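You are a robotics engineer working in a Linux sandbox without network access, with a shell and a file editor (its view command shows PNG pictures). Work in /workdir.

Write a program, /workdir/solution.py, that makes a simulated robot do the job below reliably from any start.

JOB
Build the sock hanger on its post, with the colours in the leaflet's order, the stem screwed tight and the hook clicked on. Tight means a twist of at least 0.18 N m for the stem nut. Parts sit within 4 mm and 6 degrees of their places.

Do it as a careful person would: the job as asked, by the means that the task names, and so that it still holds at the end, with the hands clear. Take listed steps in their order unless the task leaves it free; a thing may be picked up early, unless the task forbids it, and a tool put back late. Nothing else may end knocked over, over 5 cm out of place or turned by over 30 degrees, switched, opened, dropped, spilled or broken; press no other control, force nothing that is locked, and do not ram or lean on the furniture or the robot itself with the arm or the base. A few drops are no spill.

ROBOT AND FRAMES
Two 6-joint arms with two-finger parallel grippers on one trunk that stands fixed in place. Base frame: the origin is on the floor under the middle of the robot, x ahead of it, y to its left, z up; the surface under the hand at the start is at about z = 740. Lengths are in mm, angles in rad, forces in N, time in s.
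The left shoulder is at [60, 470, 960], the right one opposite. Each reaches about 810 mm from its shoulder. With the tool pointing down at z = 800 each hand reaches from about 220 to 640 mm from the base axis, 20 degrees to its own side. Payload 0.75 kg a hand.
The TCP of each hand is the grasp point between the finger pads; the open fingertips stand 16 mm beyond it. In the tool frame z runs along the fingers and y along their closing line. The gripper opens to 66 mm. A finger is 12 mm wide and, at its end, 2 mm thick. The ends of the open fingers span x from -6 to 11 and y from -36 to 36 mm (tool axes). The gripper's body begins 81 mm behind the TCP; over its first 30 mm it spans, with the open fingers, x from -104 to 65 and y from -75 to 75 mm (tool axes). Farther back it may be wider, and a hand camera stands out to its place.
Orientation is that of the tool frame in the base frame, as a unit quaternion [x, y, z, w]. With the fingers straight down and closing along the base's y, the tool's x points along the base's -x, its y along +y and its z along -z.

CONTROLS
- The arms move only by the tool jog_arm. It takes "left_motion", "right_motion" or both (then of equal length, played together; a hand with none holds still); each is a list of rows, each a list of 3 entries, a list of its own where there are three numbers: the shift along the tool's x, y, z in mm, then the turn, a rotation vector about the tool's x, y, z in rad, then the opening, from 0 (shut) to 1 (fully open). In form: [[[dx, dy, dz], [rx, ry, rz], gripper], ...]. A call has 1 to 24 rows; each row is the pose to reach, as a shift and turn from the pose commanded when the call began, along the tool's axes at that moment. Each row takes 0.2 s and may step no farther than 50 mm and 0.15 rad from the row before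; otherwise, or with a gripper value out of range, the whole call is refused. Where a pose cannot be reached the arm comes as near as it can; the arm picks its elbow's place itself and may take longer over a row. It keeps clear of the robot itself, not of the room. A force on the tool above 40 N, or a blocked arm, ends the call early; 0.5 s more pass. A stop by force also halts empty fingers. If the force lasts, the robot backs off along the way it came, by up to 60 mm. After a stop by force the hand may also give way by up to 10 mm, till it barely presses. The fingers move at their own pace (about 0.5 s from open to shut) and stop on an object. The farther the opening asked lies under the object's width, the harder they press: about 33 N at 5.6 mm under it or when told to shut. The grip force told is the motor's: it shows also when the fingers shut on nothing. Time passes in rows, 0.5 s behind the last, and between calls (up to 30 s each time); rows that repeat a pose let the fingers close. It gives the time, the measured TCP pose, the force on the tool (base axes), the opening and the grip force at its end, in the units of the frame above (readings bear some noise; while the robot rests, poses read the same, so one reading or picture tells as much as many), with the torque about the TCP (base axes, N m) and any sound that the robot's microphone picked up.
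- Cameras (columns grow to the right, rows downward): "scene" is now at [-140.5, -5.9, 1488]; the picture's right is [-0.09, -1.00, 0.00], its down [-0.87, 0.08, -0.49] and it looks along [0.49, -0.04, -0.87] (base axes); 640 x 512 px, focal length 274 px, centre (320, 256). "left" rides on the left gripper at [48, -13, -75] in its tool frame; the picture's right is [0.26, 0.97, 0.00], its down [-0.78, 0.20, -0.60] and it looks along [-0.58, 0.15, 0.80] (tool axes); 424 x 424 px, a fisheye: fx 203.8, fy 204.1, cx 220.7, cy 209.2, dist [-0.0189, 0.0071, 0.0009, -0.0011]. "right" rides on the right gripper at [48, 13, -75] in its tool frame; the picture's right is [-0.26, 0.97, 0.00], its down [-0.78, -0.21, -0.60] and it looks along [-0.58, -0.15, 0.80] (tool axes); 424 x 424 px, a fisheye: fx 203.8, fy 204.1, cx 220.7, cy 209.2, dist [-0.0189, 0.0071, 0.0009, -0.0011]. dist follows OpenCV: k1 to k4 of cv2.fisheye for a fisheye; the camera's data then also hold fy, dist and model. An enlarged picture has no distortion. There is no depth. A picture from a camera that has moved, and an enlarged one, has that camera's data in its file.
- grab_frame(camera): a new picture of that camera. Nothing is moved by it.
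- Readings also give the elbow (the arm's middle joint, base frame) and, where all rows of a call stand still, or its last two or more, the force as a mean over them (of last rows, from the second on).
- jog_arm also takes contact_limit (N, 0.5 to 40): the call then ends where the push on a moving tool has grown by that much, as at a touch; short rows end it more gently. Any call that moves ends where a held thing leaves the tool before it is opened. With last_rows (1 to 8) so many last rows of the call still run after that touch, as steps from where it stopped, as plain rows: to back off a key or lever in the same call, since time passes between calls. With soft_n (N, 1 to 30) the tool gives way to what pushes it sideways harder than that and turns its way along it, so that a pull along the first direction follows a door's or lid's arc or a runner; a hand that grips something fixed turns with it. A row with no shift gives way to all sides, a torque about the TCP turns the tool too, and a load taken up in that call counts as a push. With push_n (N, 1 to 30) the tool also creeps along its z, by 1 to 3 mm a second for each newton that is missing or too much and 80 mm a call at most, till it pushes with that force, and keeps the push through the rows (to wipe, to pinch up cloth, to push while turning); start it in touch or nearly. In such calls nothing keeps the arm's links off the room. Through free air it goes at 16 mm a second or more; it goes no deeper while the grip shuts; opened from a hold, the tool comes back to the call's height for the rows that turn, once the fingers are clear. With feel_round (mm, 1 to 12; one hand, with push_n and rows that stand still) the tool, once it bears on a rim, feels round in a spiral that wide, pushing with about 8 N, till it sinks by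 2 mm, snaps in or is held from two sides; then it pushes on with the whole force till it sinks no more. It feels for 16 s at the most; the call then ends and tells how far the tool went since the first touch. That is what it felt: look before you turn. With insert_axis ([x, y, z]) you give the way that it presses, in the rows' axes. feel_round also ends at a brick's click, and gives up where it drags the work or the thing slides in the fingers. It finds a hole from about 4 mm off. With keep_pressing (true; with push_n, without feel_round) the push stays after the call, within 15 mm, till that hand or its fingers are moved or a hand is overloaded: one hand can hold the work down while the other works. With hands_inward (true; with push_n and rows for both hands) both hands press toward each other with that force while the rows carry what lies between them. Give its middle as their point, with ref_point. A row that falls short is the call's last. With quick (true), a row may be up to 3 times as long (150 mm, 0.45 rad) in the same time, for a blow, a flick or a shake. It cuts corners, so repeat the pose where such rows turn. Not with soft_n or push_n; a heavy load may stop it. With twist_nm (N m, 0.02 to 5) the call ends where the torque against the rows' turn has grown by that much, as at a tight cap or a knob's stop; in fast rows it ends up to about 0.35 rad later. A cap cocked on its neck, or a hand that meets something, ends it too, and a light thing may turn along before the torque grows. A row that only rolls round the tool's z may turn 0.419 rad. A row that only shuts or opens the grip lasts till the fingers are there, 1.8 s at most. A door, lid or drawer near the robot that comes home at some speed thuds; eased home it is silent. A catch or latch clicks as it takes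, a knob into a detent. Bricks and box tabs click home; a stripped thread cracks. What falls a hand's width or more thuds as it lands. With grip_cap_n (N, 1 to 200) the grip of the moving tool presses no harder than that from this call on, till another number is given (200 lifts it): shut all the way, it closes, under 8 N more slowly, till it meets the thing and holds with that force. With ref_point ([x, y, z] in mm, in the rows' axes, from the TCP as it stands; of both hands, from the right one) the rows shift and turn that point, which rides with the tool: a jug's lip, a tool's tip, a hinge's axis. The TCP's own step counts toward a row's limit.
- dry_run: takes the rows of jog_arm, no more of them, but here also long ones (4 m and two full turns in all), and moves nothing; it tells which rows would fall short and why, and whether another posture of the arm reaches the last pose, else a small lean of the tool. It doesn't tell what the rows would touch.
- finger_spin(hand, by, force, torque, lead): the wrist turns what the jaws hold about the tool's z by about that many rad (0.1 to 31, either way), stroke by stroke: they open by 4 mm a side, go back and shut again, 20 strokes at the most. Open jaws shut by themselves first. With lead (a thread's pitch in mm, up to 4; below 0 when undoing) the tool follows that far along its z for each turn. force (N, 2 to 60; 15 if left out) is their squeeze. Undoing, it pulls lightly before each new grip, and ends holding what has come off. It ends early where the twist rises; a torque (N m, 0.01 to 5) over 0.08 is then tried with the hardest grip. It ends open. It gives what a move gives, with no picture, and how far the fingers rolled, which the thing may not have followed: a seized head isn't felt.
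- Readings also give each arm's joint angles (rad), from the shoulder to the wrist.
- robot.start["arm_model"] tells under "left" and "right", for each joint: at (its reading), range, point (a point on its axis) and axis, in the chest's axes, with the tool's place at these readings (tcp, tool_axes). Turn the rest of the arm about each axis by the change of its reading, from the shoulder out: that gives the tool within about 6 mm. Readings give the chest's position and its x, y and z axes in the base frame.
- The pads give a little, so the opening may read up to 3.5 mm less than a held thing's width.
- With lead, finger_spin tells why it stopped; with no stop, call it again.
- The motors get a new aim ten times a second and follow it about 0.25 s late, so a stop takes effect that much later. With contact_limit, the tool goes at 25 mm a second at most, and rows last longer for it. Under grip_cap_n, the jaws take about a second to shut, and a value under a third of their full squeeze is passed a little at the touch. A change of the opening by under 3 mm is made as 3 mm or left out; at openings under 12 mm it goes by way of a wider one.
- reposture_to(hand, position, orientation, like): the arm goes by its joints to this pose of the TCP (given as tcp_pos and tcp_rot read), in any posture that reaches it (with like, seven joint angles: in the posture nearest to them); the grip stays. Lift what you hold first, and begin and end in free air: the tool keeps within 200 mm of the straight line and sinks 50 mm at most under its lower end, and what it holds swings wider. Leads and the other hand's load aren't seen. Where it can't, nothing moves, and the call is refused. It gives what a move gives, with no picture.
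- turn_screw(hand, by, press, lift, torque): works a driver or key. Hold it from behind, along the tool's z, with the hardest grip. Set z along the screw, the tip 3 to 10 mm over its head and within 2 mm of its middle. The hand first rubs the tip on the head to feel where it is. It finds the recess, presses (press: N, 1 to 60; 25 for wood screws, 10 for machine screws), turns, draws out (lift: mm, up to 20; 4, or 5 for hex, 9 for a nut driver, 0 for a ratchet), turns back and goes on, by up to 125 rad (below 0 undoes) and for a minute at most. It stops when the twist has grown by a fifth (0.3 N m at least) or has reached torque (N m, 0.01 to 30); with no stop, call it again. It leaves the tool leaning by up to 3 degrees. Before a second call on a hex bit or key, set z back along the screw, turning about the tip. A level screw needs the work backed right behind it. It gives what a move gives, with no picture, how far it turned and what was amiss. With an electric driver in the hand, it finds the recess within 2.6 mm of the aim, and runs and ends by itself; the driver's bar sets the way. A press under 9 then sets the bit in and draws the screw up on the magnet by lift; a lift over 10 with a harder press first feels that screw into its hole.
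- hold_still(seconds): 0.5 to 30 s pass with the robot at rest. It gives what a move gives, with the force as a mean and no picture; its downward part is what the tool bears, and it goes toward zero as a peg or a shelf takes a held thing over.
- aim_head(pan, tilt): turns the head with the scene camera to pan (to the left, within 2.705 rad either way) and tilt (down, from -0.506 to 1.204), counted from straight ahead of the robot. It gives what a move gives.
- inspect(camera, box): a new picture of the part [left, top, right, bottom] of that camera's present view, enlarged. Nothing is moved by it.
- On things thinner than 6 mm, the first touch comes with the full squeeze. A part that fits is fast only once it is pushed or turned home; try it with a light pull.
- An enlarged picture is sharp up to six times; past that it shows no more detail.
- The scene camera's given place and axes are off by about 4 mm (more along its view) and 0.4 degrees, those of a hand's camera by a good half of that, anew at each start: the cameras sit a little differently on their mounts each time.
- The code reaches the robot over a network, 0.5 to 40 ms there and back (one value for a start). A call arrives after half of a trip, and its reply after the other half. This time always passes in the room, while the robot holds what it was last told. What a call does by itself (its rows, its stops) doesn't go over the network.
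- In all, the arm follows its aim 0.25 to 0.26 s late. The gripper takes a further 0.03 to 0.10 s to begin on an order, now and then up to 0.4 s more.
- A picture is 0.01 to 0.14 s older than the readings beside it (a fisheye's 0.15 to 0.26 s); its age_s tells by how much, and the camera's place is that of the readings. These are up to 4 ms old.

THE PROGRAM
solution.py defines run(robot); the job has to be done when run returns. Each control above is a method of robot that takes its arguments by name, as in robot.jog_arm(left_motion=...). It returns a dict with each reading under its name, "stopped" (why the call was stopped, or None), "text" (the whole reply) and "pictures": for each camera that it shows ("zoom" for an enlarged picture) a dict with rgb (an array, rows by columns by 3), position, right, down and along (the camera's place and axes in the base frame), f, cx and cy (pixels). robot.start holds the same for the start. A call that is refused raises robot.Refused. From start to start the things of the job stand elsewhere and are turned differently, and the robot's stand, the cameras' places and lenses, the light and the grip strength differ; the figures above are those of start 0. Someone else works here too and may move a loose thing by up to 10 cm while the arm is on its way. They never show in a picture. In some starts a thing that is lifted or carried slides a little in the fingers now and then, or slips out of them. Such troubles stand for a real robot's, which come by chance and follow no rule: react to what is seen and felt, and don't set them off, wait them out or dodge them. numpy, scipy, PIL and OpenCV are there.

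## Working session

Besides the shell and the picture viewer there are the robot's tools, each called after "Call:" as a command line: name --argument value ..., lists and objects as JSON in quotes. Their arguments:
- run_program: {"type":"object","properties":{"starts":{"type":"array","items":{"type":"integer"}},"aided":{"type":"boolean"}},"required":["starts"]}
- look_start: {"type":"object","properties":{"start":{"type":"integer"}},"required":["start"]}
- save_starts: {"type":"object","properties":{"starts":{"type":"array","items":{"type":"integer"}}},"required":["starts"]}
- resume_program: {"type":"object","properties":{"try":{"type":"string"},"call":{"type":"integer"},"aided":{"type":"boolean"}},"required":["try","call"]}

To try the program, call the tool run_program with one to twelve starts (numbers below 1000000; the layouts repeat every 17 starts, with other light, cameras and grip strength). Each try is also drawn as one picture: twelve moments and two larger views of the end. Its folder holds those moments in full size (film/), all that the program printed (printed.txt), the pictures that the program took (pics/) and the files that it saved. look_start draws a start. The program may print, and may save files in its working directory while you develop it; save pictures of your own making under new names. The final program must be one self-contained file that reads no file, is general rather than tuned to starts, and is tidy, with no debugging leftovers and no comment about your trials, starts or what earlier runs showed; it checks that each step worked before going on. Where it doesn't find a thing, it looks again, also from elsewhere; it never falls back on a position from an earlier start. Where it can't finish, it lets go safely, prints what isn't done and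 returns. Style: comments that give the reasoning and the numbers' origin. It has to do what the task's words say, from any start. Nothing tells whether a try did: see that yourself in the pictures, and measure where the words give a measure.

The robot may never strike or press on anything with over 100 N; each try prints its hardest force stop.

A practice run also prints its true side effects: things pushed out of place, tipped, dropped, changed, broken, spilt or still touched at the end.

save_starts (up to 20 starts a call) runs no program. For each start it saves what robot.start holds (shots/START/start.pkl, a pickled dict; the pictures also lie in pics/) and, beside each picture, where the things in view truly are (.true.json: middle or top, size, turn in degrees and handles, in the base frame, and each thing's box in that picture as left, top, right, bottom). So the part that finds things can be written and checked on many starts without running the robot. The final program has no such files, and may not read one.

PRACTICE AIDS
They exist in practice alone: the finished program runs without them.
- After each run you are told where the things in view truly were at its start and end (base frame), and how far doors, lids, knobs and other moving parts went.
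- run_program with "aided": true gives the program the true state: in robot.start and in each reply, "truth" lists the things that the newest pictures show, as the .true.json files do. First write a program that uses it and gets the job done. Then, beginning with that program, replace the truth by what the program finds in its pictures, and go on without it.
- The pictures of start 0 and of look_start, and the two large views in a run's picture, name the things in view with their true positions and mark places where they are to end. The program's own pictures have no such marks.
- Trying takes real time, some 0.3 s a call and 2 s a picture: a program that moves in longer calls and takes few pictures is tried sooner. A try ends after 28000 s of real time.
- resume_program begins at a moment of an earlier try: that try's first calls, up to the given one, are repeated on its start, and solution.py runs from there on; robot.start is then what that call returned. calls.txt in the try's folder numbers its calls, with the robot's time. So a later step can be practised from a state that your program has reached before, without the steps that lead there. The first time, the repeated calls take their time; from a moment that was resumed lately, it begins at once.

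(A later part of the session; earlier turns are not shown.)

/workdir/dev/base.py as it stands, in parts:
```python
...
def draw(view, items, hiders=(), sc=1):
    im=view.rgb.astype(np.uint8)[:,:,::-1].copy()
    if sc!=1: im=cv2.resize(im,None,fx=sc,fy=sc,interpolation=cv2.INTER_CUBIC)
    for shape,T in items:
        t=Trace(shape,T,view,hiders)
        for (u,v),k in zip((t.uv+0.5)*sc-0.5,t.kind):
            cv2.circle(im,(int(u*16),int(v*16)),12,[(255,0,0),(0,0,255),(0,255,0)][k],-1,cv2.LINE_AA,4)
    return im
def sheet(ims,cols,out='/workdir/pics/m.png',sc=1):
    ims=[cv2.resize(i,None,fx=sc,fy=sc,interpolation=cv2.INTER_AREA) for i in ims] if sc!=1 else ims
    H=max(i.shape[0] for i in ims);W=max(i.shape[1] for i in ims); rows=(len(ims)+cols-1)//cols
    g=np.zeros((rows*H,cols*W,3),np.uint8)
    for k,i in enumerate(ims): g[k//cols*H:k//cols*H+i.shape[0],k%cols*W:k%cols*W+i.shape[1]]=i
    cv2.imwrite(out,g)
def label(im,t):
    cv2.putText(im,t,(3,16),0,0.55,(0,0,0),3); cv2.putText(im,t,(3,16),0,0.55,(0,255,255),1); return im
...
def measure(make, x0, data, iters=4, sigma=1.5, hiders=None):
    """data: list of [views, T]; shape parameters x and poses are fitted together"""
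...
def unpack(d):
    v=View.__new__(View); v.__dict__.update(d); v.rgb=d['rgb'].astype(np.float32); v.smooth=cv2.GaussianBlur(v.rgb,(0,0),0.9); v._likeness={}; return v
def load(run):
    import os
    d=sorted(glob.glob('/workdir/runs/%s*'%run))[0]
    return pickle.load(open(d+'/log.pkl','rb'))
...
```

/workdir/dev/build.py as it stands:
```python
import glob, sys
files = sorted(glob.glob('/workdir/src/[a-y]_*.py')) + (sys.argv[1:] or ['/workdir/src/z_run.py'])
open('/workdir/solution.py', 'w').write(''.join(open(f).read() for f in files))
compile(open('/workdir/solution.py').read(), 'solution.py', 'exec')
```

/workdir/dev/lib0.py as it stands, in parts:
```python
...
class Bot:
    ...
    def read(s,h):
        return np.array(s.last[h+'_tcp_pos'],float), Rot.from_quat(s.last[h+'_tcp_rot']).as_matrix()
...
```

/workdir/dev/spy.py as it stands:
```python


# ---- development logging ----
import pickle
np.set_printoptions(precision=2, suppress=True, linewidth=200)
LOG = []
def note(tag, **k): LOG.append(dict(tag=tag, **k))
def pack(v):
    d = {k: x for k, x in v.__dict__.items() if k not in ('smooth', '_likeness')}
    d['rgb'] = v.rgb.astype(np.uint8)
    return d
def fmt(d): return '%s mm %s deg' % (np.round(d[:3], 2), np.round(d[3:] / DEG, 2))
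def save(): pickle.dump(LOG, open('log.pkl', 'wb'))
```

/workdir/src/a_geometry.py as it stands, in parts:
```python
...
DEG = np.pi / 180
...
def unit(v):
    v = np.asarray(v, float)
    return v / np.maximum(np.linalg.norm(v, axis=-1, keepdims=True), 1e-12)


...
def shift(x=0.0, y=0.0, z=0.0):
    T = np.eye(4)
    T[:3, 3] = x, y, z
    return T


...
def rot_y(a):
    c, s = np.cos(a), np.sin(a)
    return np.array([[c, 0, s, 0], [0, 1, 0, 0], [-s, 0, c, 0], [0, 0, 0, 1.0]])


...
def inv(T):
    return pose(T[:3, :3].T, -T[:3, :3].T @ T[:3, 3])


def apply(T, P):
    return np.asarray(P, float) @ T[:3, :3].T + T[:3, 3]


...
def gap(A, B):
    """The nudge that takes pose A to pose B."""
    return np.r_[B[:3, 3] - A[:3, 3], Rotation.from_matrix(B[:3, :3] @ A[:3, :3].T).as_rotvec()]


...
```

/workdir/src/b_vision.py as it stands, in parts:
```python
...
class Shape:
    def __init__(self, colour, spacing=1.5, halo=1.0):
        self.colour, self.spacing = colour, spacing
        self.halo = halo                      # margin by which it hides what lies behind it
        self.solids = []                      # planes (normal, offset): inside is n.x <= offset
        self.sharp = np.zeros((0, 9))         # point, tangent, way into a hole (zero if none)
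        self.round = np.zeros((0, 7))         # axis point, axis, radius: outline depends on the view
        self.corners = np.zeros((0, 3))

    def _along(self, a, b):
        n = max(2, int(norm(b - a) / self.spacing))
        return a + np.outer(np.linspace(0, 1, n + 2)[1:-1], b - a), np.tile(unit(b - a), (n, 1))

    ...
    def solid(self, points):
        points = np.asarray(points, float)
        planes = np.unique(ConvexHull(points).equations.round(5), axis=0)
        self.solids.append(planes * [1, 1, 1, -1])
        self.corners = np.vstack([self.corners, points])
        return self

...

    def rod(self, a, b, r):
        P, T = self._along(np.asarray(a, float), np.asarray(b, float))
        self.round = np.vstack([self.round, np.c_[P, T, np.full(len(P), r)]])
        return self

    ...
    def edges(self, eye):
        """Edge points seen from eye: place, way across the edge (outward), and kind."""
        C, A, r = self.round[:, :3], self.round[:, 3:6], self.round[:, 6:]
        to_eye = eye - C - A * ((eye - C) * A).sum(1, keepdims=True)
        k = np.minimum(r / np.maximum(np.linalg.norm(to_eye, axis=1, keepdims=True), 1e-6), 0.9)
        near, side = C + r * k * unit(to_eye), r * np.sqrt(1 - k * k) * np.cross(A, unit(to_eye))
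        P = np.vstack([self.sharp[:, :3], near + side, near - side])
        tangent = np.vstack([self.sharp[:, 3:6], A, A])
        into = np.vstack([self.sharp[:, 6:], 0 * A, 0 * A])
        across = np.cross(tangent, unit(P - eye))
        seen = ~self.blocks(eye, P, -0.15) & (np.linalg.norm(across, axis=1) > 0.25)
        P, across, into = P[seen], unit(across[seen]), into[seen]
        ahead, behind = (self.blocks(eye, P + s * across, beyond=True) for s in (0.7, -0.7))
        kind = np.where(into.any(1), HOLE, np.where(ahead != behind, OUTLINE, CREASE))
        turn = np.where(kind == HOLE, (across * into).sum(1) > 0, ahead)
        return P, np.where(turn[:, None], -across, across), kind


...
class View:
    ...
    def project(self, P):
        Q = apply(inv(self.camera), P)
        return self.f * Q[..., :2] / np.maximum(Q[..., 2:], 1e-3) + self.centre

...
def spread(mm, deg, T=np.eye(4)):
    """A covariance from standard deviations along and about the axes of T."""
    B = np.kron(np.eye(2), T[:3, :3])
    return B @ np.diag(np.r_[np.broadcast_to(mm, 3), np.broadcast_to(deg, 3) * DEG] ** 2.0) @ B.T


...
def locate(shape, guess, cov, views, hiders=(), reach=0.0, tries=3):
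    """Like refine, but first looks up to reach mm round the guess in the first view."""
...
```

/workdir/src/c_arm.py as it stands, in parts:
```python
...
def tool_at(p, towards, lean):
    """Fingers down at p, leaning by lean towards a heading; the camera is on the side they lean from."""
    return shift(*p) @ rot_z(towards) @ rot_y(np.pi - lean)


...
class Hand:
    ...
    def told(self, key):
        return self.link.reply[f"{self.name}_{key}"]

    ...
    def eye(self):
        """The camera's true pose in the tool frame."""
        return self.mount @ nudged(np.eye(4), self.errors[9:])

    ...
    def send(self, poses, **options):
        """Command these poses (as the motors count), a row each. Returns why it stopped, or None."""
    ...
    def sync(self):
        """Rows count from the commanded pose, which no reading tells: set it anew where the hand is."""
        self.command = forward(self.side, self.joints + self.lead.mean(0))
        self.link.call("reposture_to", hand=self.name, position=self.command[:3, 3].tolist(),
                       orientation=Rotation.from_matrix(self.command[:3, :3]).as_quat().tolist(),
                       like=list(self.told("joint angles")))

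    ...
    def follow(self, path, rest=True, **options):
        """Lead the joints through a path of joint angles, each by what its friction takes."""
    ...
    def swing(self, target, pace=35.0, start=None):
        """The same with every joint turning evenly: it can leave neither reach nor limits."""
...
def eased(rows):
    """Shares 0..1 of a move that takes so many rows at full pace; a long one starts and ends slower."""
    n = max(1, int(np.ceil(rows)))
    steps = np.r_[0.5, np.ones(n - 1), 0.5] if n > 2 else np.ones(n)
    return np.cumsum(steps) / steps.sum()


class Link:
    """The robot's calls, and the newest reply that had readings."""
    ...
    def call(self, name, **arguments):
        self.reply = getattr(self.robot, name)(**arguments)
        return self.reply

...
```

View /workdir/pics/m.png

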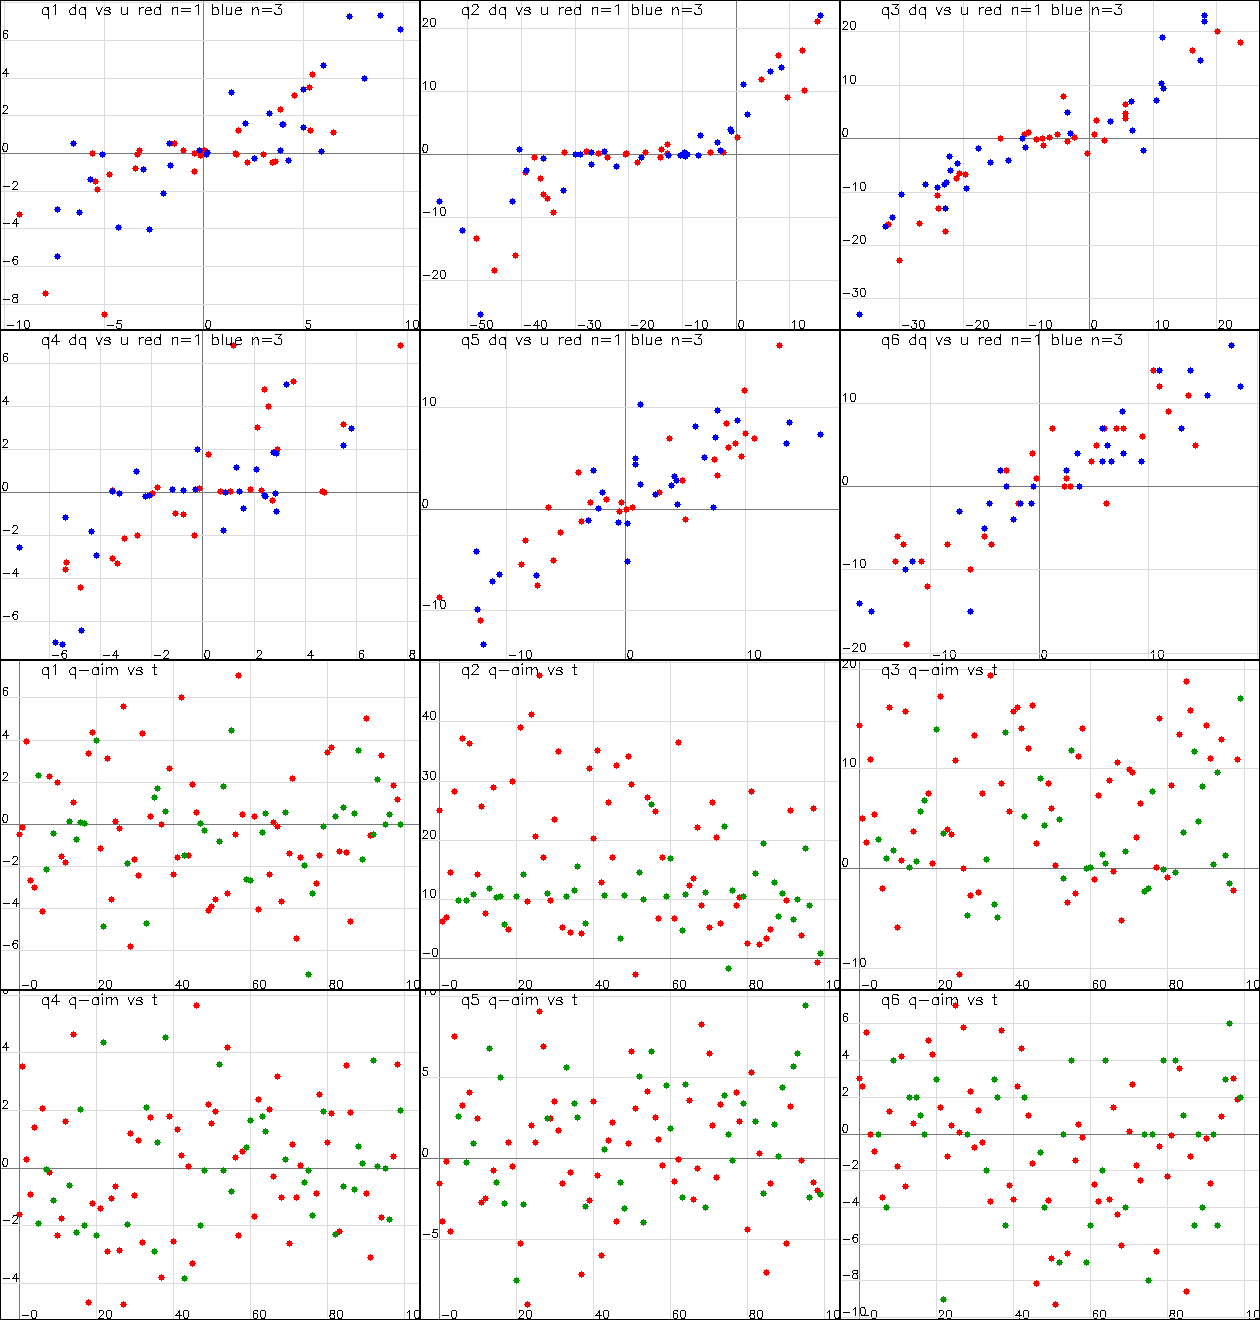

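```bash
cd /workdir && cat > dev/e4.py <<'E'

def run(robot):
    link = Link(robot); L, R = Hand(link, 'left'), Hand(link, 'right')
    for h in (L, R): h.sync()
    L.follow(L.swing(tool_at([330, 450, 1000], 0, 0)))
    R.follow(R.swing(tool_at([390, -50, 920], 50 * DEG, 15 * DEG)))
    C = R.command.copy(); ref = R.reading; q0 = R.joints
    def go(tag, poses, **o):
        t = link.reply['time_s']
        s = R.send(poses, **o); d = gap(ref, R.reading)
        print(tag, '%.1f' % (link.reply['time_s'] - t), fmt(d), np.round((R.joints - q0) * 1e3, 1), s or '')
    for i in range(5): go('zero', [C])
    for i in range(3): link.call('hold_still', seconds=1); print('hold', fmt(gap(ref, R.reading)))
    for i in range(8): go('tiny', [shift(z=0.02 * (i + 1)) @ C])
    for i in range(8): go('back', [shift(8, 8, 8) @ C] * 2 + [C] * 2)
    for i in range(6):
        go('A', [shift(z=10) @ C] * 2); go('B', [C] * 2)
    for i in range(6):
        R.send([shift(z=10) @ C] * 2); go('slow', [shift(z=10 - k) @ C for k in range(1, 11)])
    for i in range(4):
        R.send([shift(z=10) @ C] * 2); go('lim', [C] * 2, contact_limit=30)
    for i in range(6):
        R.send([shift(z=10) @ C] * 2)
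        link.call("reposture_to", hand='right', position=C[:3, 3].tolist(), orientation=Rotation.from_matrix(C[:3, :3]).as_quat().tolist(), like=list(R.told("joint angles")))
        R.command = C
        print('repost', fmt(gap(ref, R.reading)), np.round((R.joints - q0) * 1e3, 1))
    print(link.reply['text'])
E
python3 dev/build.py dev/spy.py dev/e4.py
```

```text
(no output)
```

Call:
run_program --starts '[0]'

```text
start 0: the program ran to its end; ended at 82 s after 72 calls; force stops 0; side effects: none; picture: runs/009_start0/film.png
truly, at the start (base frame, mm): blue peg arm middle [375.0, 234.0, 785.0], turned -5.0 degrees; green peg arm middle [382.0, -327.0, 785.0], turned -5.0 degrees; yellow peg arm middle [383.0, 322.0, 785.0], turned -5.0 degrees; pink peg arm middle [374.0, -415.0, 785.0], turned -5.0 degrees; blue peg arm middle [386.0, -283.0, 785.0], turned -5.0 degrees; green peg arm middle [379.0, 278.0, 785.0], turned -5.0 degrees; yellow peg arm middle [378.0, -371.0, 785.0], turned -5.0 degrees; pink peg arm middle [372.0, 190.0, 785.0], turned -5.0 degrees; locking disc middle [576.0, 58.0, 749.0], turned -144.0 degrees; stem nut middle [301.0, -145.0, 754.0], turned 4.0 degrees; swivel hook middle [652.0, -121.0, 747.0], turned -64.0 degrees; eight-sided hub middle [430.0, 0.0, 831.0], turned -90.0 degrees; arm rack middle [352.0, 258.0, 774.0], turned -95.0 degrees; arm rack middle [355.0, -347.0, 774.0], turned -95.0 degrees; peg board middle [515.0, -310.0, 751.0], turned -90.0 degrees
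truly, at the end (base frame, mm): blue peg arm middle [375.0, 234.0, 785.0], turned -5.0 degrees; green peg arm middle [382.0, -327.0, 785.0], turned -5.0 degrees; yellow peg arm middle [383.0, 322.0, 785.0], turned -5.0 degrees; pink peg arm middle [374.0, -415.0, 785.0], turned -5.0 degrees; blue peg arm middle [386.0, -283.0, 785.0], turned -5.0 degrees; green peg arm middle [379.0, 278.0, 785.0], turned -5.0 degrees; yellow peg arm middle [378.0, -371.0, 785.0], turned -5.0 degrees; pink peg arm middle [372.0, 190.0, 785.0], turned -5.0 degrees; locking disc middle [576.0, 58.0, 749.0], turned -144.0 degrees; stem nut middle [301.0, -145.0, 754.0], turned 4.0 degrees; swivel hook middle [652.0, -121.0, 747.0], turned -64.0 degrees; eight-sided hub middle [430.0, 0.0, 831.0], turned -90.0 degrees; arm rack middle [352.0, 258.0, 774.0], turned -95.0 degrees; peg board middle [515.0, -310.0, 751.0], turned -90.0 degrees; arm rack middle [355.0, -347.0, 774.0], turned -95.0 degrees; leaflet middle [789.0, 6.0, 873.0], turned -87.0 degrees
  -0.4  0.1] mm [-0.09  0.23 -0.14] deg [-2.6  3.8 -7.4  2.5  7.3 -2. ] 
A 1.0 [-0.6 -2.6  1.3] mm [-0.91  0.86 -0.09] deg [ -2.7   3.5 -13.9   2.5  31.3  -2. ] 
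B 0.9 [ 0.5 -0.6  0.5] mm [-0.24  0.28 -0.15] deg [-2.1  3.2 -8.1  2.6 11.  -2. ] 
A 0.9 [-1.4 -3.6 -0.4] mm [-1.04  0.92 -0.2 ] deg [-2.7  3.4 -8.4  2.5 29.7 -2. ] 
B 0.9 [-0.3 -2.  -2.7] mm [-0.44  0.44 -0.15] deg [-2.5  2.9  3.1  2.5  3.5 -2. ] 
slow 2.6 [-0.2 -1.7 -1.5] mm [-0.29  0.38 -0.14] deg [-2.3  1.9  0.7  2.6  5.6 -2. ] 
slow 2.5 [ 0.6 -0.6  1.9] mm [-0.09  0.23 -0.14] deg [-2.3  0.3 -7.7  2.6 10.9 -2. ] 
slow 2.6 [-0.2 -1.9 -0.6] mm [-0.24  0.28 -0.15] deg [-2.5 -0.2  1.3  2.5  6.3 -2. ] 
slow 2.5 [ 0.  -1.7  0.7] mm [-0.24  0.28 -0.15] deg [-2.6 -2.   0.2  2.5  6.6 -2. ] 
slow 2.5 [ 0.4 -1.   1.3] mm [-0.04  0.12 -0.14] deg [-2.4 -1.7 -1.8  2.5  5.4 -2. ] 
slow 2.5 [-0.1 -1.6  1.7] mm [-0.1   0.21  0.01] deg [-2.4 -3.9  0.4  2.6  6.6 -4. ] 
lim 1.2 [ 0.1 -1.6  1.8] mm [-0.1   0.21  0.01] deg [-2.6 -3.5 -0.7  2.5  7.2 -4. ] 
lim 1.1 [-0.4 -1.9  1.3] mm [-0.1   0.21  0.01] deg [-2.3 -4.   1.6  2.6  6.9 -4. ] 
lim 1.1 [ 0.1 -1.6  2.8] mm [-0.05  0.1   0.01] deg [-2.6 -5.2 -1.2  2.5  8.7 -4. ] 
lim 1.1 [-0.5 -2.2  1.2] mm [-0.25  0.27 -0.04] deg [-2.5 -5.2  3.8  2.5  5.7 -4. ] 
repost [ 0.1 -1.6  2.9] mm [-0.05  0.1   0.01] deg [-2.6 -5.4 -1.3  2.5  8.7 -4. ]
repost [ 0.3 -1.3  3. ] mm [0.1  0.05 0.01] deg [-2.6 -5.4 -1.2  2.5  6.7 -4. ]
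repost [ 0.2 -1.5  3.1] mm [0.1  0.05 0.01] deg [-2.6 -6.3 -0.   2.5  6.5 -4. ]
repost [-0.1 -1.3  3.4] mm [ 0.11  0.07 -0.14] deg [-2.1 -6.7 -0.5  2.7  7.1 -2. ]
repost [-0.1 -1.4  3.1] mm [ 0.11  0.07 -0.14] deg [-2.2 -6.8  0.6  2.6  6.4 -2. ]
repost [ 0.3 -1.3  3.6] mm [ 0.11  0.07 -0.14] deg [-2.6 -6.8 -0.9  2.5  6.7 -2. ]
time_s: 82.2
left_tcp_pos: [328.6, 451.3, 999.2]
left_tcp_rot: [0.001, 1.0, -0.001, -0.001]
left_force: [-1.1, -0.5, 0.6]
left_wrist_torque: [0.01, 0.02, -0.01]
left_grip_width: 66.0
left_grasp_force: 0.1
left_joint angles: [0.068, -0.271, 0.0, 2.065, 0.002, 1.349, 0.066]
left_elbow: [37.1, 472.1, 1264.9]
right_tcp_pos: [389.9, -50.4, 917.5]
right_tcp_rot: [-0.42, 0.899, 0.055, 0.115]
right_force: [4.3, 5.4, 2.7]
right_wrist_torque: [-0.21, 0.18, -0.02]
right_grip_width: 66.0
right_grasp_force: 0.0
right_joint angles: [0.908, 0.497, 0.0, 1.358, -0.007, 1.031, 0.035]
right_elbow: [180.0, -315.9, 1194.9]
chest position: [-0.0, 0.1, 959.9]
chest axes: [[1.0, 0.0, 0.0], [0.0, 1.0, 0.0], [0.0, 0.0, 1.0]]
head pan, tilt: [-0.091, 1.054]
```

```bash
cd /workdir && head -40 runs/009_start0/printed.txt
```

```text
zero 0.7 [-0.1 -0.1  0. ] mm [-0.05  0.1   0.01] deg [ 0.  -0.1  0.2  0.   0.2  0. ] 
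zero 0.7 [-0.1 -0.2 -0.1] mm [-0.05  0.1   0.01] deg [-0.3 -0.1  0.4  0.9  0.3  0. ] 
zero 0.7 [-0.1 -0.2 -0.1] mm [-0.05  0.1   0.01] deg [-0.3 -0.1  0.4  0.9  0.3  0. ] 
zero 0.8 [-0.2 -0.3 -0.1] mm [-0.05  0.1   0.01] deg [-0.3 -0.2  0.6  0.9  0.6  0. ] 
zero 0.7 [-0.2 -0.3 -0.1] mm [-0.05  0.1   0.01] deg [-0.3 -0.2  0.6  0.9  0.6  0. ] 
hold [-0.2 -0.4 -0.1] mm [-0.05  0.1   0.01] deg
hold [-0.3 -0.5 -0.1] mm [-0.05  0.1   0.01] deg
hold [-0.3 -0.3 -0.4] mm [-0.14  0.07 -0.16] deg
tiny 0.7 [-0.3 -0.3 -0.4] mm [-0.14  0.07 -0.16] deg [-0.2  0.3  0.5  0.9  1.2  0. ] 
tiny 0.8 [-0.4 -0.4 -0.4] mm [-0.14  0.07 -0.16] deg [-0.2 -0.1  1.1  1.   1.1  0. ] 
tiny 0.7 [-0.4 -0.4 -0.4] mm [-0.14  0.07 -0.16] deg [-0.2 -0.1  1.1  1.   1.1  0. ] 
tiny 0.7 [-0.4 -0.4 -0.4] mm [-0.14  0.07 -0.16] deg [-0.2 -0.1  1.1  1.   1.1  0. ] 
tiny 0.8 [-0.4 -0.5 -0.4] mm [-0.14  0.07 -0.16] deg [-0.3 -0.2  1.3  0.9  1.3  0. ] 
tiny 0.7 [-0.4 -0.5 -0.4] mm [-0.14  0.07 -0.16] deg [-0.3 -0.2  1.3  0.9  1.3  0. ] 
tiny 0.7 [-0.4 -0.5 -0.4] mm [-0.14  0.07 -0.16] deg [-0.3 -0.2  1.3  0.9  1.3  0. ] 
tiny 0.7 [-0.4 -0.6 -0.4] mm [-0.14  0.07 -0.16] deg [-0.3 -0.2  1.4  0.9  1.4  0. ] 
back 1.4 [ 0.1 -1.8 -6.5] mm [-0.8   0.64 -0.05] deg [-2.3 12.8 -1.8  0.6  6.2 -4. ] 
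back 1.3 [ 0.2 -3.3 -8. ] mm [-0.85  0.75 -0.05] deg [-5.1 12.5  3.6  3.   3.7 -7. ] 
back 1.3 [ 0.5 -2.9 -6.7] mm [-0.85  0.75 -0.05] deg [-5.  12.7 -1.4  3.   8.5 -6. ] 
back 1.3 [-0.6 -3.1 -6.6] mm [-0.75  0.81 -0.08] deg [-3.5  9.3  4.1  2.8  5.7 -2. ] 
back 1.3 [-0.5 -2.5 -5.8] mm [-0.7   0.69 -0.04] deg [-3.1  9.   2.1  3.   5.8 -2. ] 
back 1.4 [ 0.  -1.8 -6.5] mm [-0.75  0.81 -0.08] deg [-3.  13.4 -2.8  3.   7.1 -2. ] 
back 1.3 [ 0.  -2.1 -7.5] mm [-0.75  0.81 -0.08] deg [-3.3 15.2 -2.6  2.9  7.4 -2. ] 
back 1.3 [-0.3 -2.5 -8.2] mm [-0.75  0.81 -0.08] deg [-3.  13.1  3.1  2.4  3.1 -2. ] 
A 0.9 [-1.6 -3.6 -4.1] mm [-1.21  0.97 -0.1 ] deg [-2.4  8.6 -4.6  2.5 23.2 -2. ] 
B 1.0 [ 0.7 -1.  -3.6] mm [-0.29  0.38 -0.14] deg [-2.8  7.6 -1.9  2.4  2.9 -2. ] 
A 0.9 [-1.4 -3.7 -3.1] mm [-1.21  0.97 -0.1 ] deg [-2.8  7.1 -5.8  2.4 26.1 -2. ] 
B 0.9 [ 0.6 -1.1 -2.3] mm [-0.34  0.49 -0.13] deg [-2.7  7.  -5.5  2.4  8.4 -2. ] 
A 1.0 [-1.4 -3.5 -1.7] mm [-1.11  1.02 -0.09] deg [-2.6  4.9 -6.3  2.5 26.2 -2. ] 
B 0.9 [ 0.7 -0.7 -0.9] mm [-0.24  0.28 -0.15] deg [-2.5  4.7 -5.6  2.5  6.8 -2. ] 
A 0.9 [-0.5 -2.5  0.1] mm [-0.91  0.86 -0.09] deg [ -2.7   4.2 -10.7   2.4  26.1  -2. ] 
B 0.9 [ 1.  -0.4  0.1] mm [-0.09  0.23 -0.14] deg [-2.6  3.8 -7.4  2.5  7.3 -2. ] 
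A 1.0 [-0.6 -2.6  1.3] mm [-0.91  0.86 -0.09] deg [ -2.7   3.5 -13.9   2.5  31.3  -2. ] 
B 0.9 [ 0.5 -0.6  0.5] mm [-0.24  0.28 -0.15] deg [-2.1  3.2 -8.1  2.6 11.  -2. ] 
A 0.9 [-1.4 -3.6 -0.4] mm [-1.04  0.92 -0.2 ] deg [-2.7  3.4 -8.4  2.5 29.7 -2. ] 
B 0.9 [-0.3 -2.  -2.7] mm [-0.44  0.44 -0.15] deg [-2.5  2.9  3.1  2.5  3.5 -2. ] 
slow 2.6 [-0.2 -1.7 -1.5] mm [-0.29  0.38 -0.14] deg [-2.3  1.9  0.7  2.6  5.6 -2. ] 
slow 2.5 [ 0.6 -0.6  1.9] mm [-0.09  0.23 -0.14] deg [-2.3  0.3 -7.7  2.6 10.9 -2. ] 
slow 2.6 [-0.2 -1.9 -0.6] mm [-0.24  0.28 -0.15] deg [-2.5 -0.2  1.3  2.5  6.3 -2. ] 
slow 2.5 [ 0.  -1.7  0.7] mm [-0.24  0.28 -0.15] deg [-2.6 -2.   0.2  2.5  6.6 -2. ] 
```

```bash
cd /workdir && python3 - <<'E'
import re
s=open('src/b_vision.py').read()
s=s.replace('''        self.round = np.zeros((0, 7))         # axis point, axis, radius: outline depends on the view
''','''        self.round = np.zeros((0, 7))         # axis point, axis, radius: outline depends on the view
        self.eased = np.zeros((0, 13))        # rounded edge: as round, with the two faces' normals
''')
s=s.replace('''    def rod(self, a, b, r):''','''    def rounded_box(self, x, y, z, r, open_end=None):
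        """A box with edges rounded by r; the face (axis, 0 or 1) named open_end has no edges."""
        ends = np.array([x, y, z], float) + [r, -r]
        points = []
        for index in itertools.product((0, 1), repeat=3):
            corner, normals = ends[(0, 1, 2), index], np.diag(2.0 * np.array(index) - 1)
            points += list(corner + r * normals)
            for k in range(3):
                faces = [(j, index[j]) for j in range(3) if j != k]
                if index[k] == 0 and open_end not in faces:
                    P, T = self._along(corner, corner + np.eye(3)[k] * (ends[k, 1] - ends[k, 0]))
                    rest = np.r_[r, normals[faces[0][0]], normals[faces[1][0]]]
                    self.eased = np.vstack([self.eased, np.c_[P, T, np.tile(rest, (len(P), 1))]])
        return self.solid(points)

    def rod(self, a, b, r):''')
s=s.replace('''        P = np.vstack([self.sharp[:, :3], near + side, near - side])
        tangent = np.vstack([self.sharp[:, 3:6], A, A])
        into = np.vstack([self.sharp[:, 6:], 0 * A, 0 * A])
''','''        E, faces = self.eased, self.eased[:, 7:].reshape(-1, 2, 3)
        facing = (faces * (eye - E[:, None, :3])).sum(2, keepdims=True)
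        share = np.where(facing.prod(1, keepdims=True) < 0, np.abs(facing[:, ::-1]), 1)
        P = np.vstack([self.sharp[:, :3], near + side, near - side,
                       E[:, :3] + E[:, 6:7] * unit((faces * share).sum(1))])
        tangent = np.vstack([self.sharp[:, 3:6], A, A, E[:, 3:6]])
        into = np.vstack([self.sharp[:, 6:], np.zeros((len(P) - len(self.sharp), 3))])
''')
open('src/b_vision.py','w').write(s)
E
cat > dev/a10.py <<'E'
exec(open('/workdir/dev/base.py').read())
def gripper(w):
    g=Shape('black',halo=1.5)
    for s in (1,-1):
        pts=[(x,s*(w/2+y),z) for z,xs,ys in ((16,(-1,6),(0,2)),(-55,(-30,26),(6.8,28)),(-75,(-30,26),(6.8,35))) for x in xs for y in ys]
        g.solid(pts)
    return g
def arm(p):
    a=Shape('blue',1.2)
    a.rounded_box((-6,p[0]),(-6,6),(0,p[1]),p[2]); a.rounded_box((-p[3],p[3]),(-p[4],p[4]),(-p[5],1.5),p[6],(2,1))
    return a
L=load('007')
p=[138,14,.8,6,6,22,.8]
A=arm(p); G=gripper(10.8)
held=shift(16,0,19-14)@rot_y(np.pi)@shift(0,0,0)
held=shift(16,0,19-0)@rot_y(np.pi)
ims=[];data=[];hid=[]
for e in L:
    if e['tag'] in('side','own'):
        v=unpack(e['view']); T=e['R']@held
        H=[(G,e['R'])]
        f=locate(A,T,spread(5,4),[v],H,reach=8)
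        print(e['tag'],'%.2f'%f.score,f.points,fmt(gap(held,inv(e['R'])@f.T)))
        im=draw(v,[(A,f.T)],H)
        for c in G.corners:
            u=v.project(apply(e['R'],c))
            if np.abs(u).max()<2000: cv2.circle(im,(int(u[0]),int(u[1])),3,(0,255,255),-1)
        ims.append(im)
        if f.score>0.5: data.append([[v],f.T]); hid.append(H)
sheet(ims,4)
print(measure(arm,p,data,hiders=hid))
E
python3 dev/a10.py
```

```text
own 0.35 80 [-6.37 -0.41 -0.86] mm [ 4.26 -0.47 -0.98] deg
side 0.69 295 [-1.16  2.4  -1.68] mm [0.24 1.7  2.03] deg
side 0.64 183 [-1.05  2.45 -1.57] mm [-0.11  1.69  2.6 ] deg
side 0.64 390 [ 7.23 -6.8  -2.17] mm [ 3.12  2.04 -1.7 ] deg
side 0.65 194 [ 2.41 -2.74 -1.6 ] mm [-0.04  1.74  3.61] deg
side 0.34 72 [-0.83 -0.43  0.27] mm [ 0.78  0.65 -0.12] deg
side 0.35 72 [-1.39 -0.67  0.15] mm [ 0.79  0.71 -0.12] deg
side 0.49 98 [ 5.95  1.1  -1.38] mm [ 0.75 -0.83  0.78] deg
side 0.50 98 [ 5.94  1.   -1.36] mm [ 0.79 -0.86  0.63] deg
own 0.20 66 [-7.79 -1.54  0.1 ] mm [ 2.59  3.8  -3.58] deg
x [141.52  13.97  -0.44   5.83   5.51  22.56  -1.27] sd [8.71 4.26 9.65 7.06 9.83 4.22 9.87]
[141.52  13.97  -0.44   5.83   5.51  22.56  -1.27]
```

View /workdir/pics/m.png

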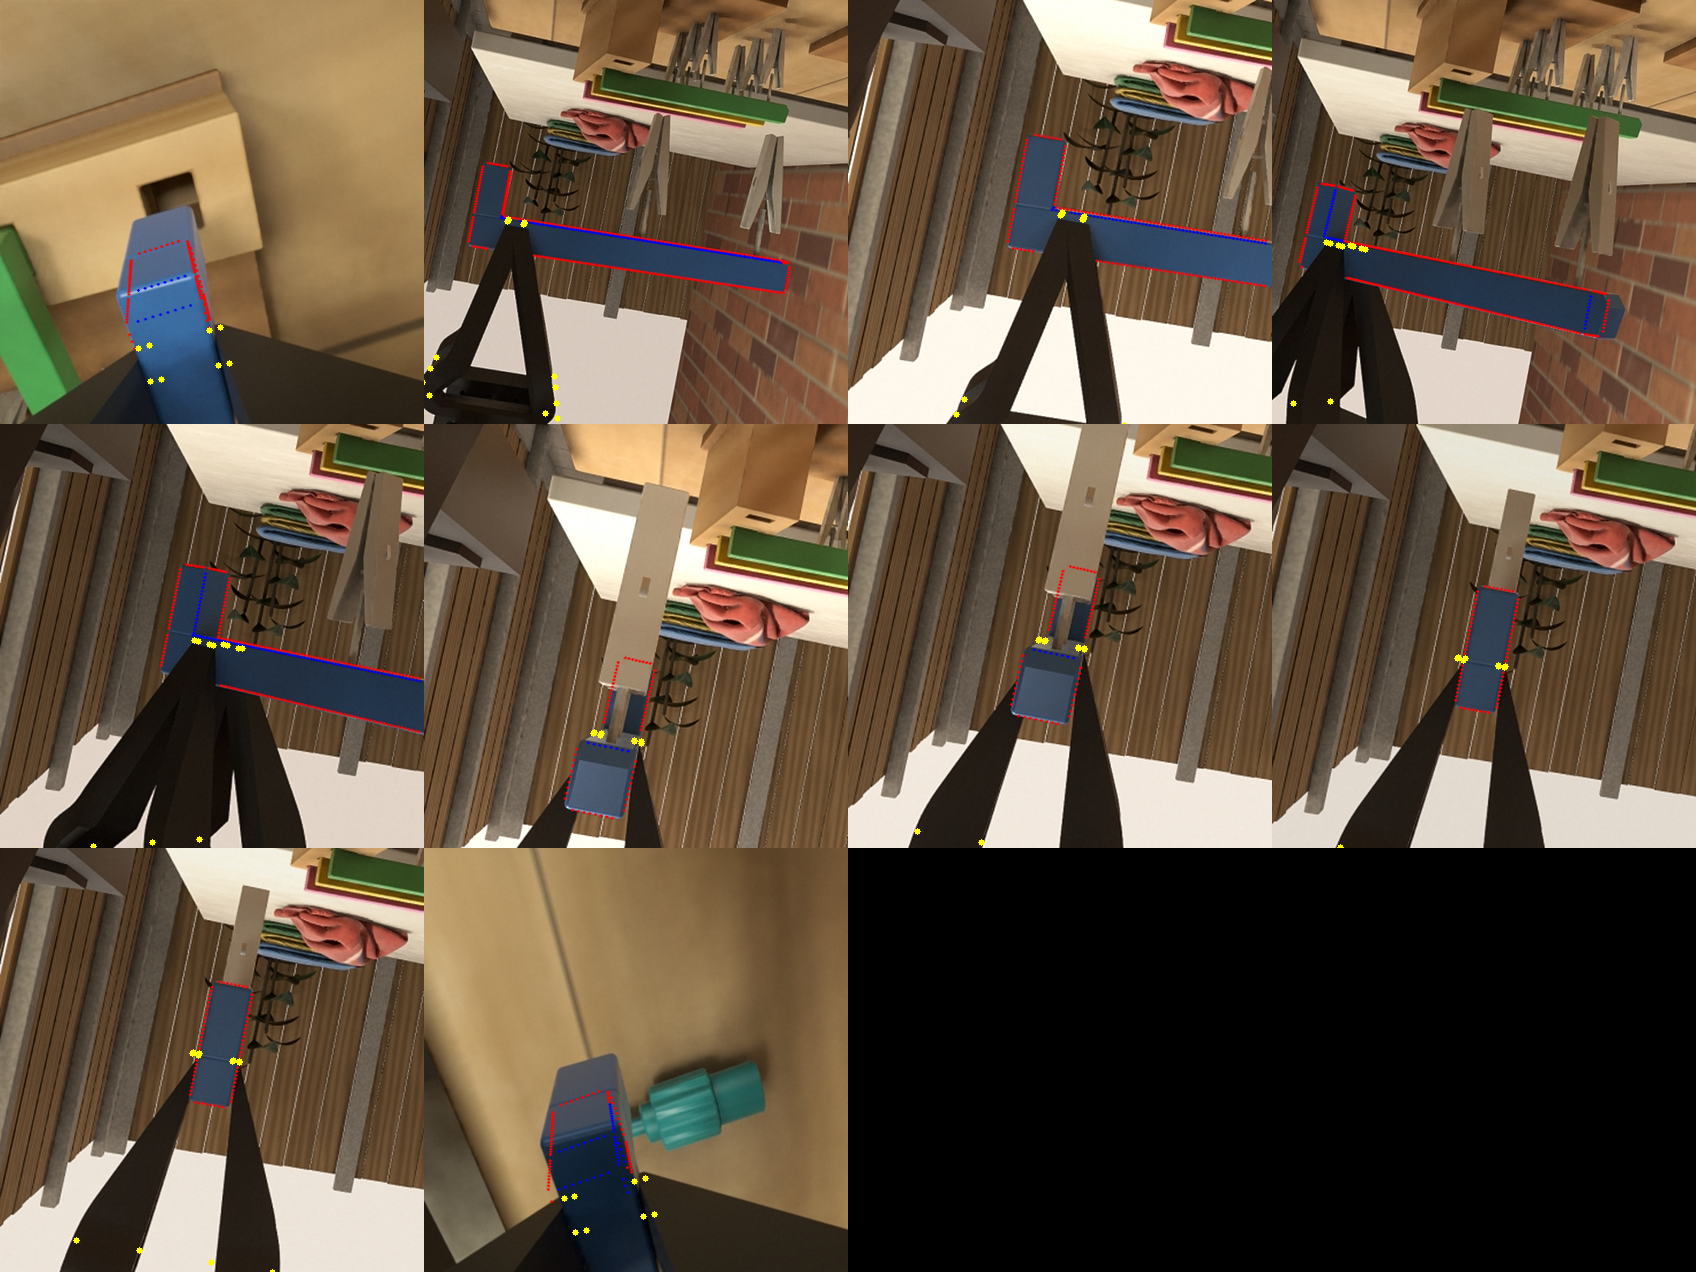

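```bash
cd /workdir && cat > dev/a11.py <<'E'
exec(open('/workdir/dev/base.py').read())
ims=[];ims2=[]
for s in range(17):
    st=pickle.load(open('shots/%d/start.pkl'%s,'rb'))
    ims.append(label(st['pictures']['scene']['rgb'][110:300,130:510,::-1].copy(),str(s)))
    ims2.append(label(np.hstack([st['pictures'][k]['rgb'][40:330,70:360,::-1] for k in('left','right')]).copy(),str(s)))
sheet(ims,4,sc=1.25); sheet(ims2,4,out='pics/m2.png',sc=0.8)
E
python3 dev/a11.py
```

```text
(no output)
```

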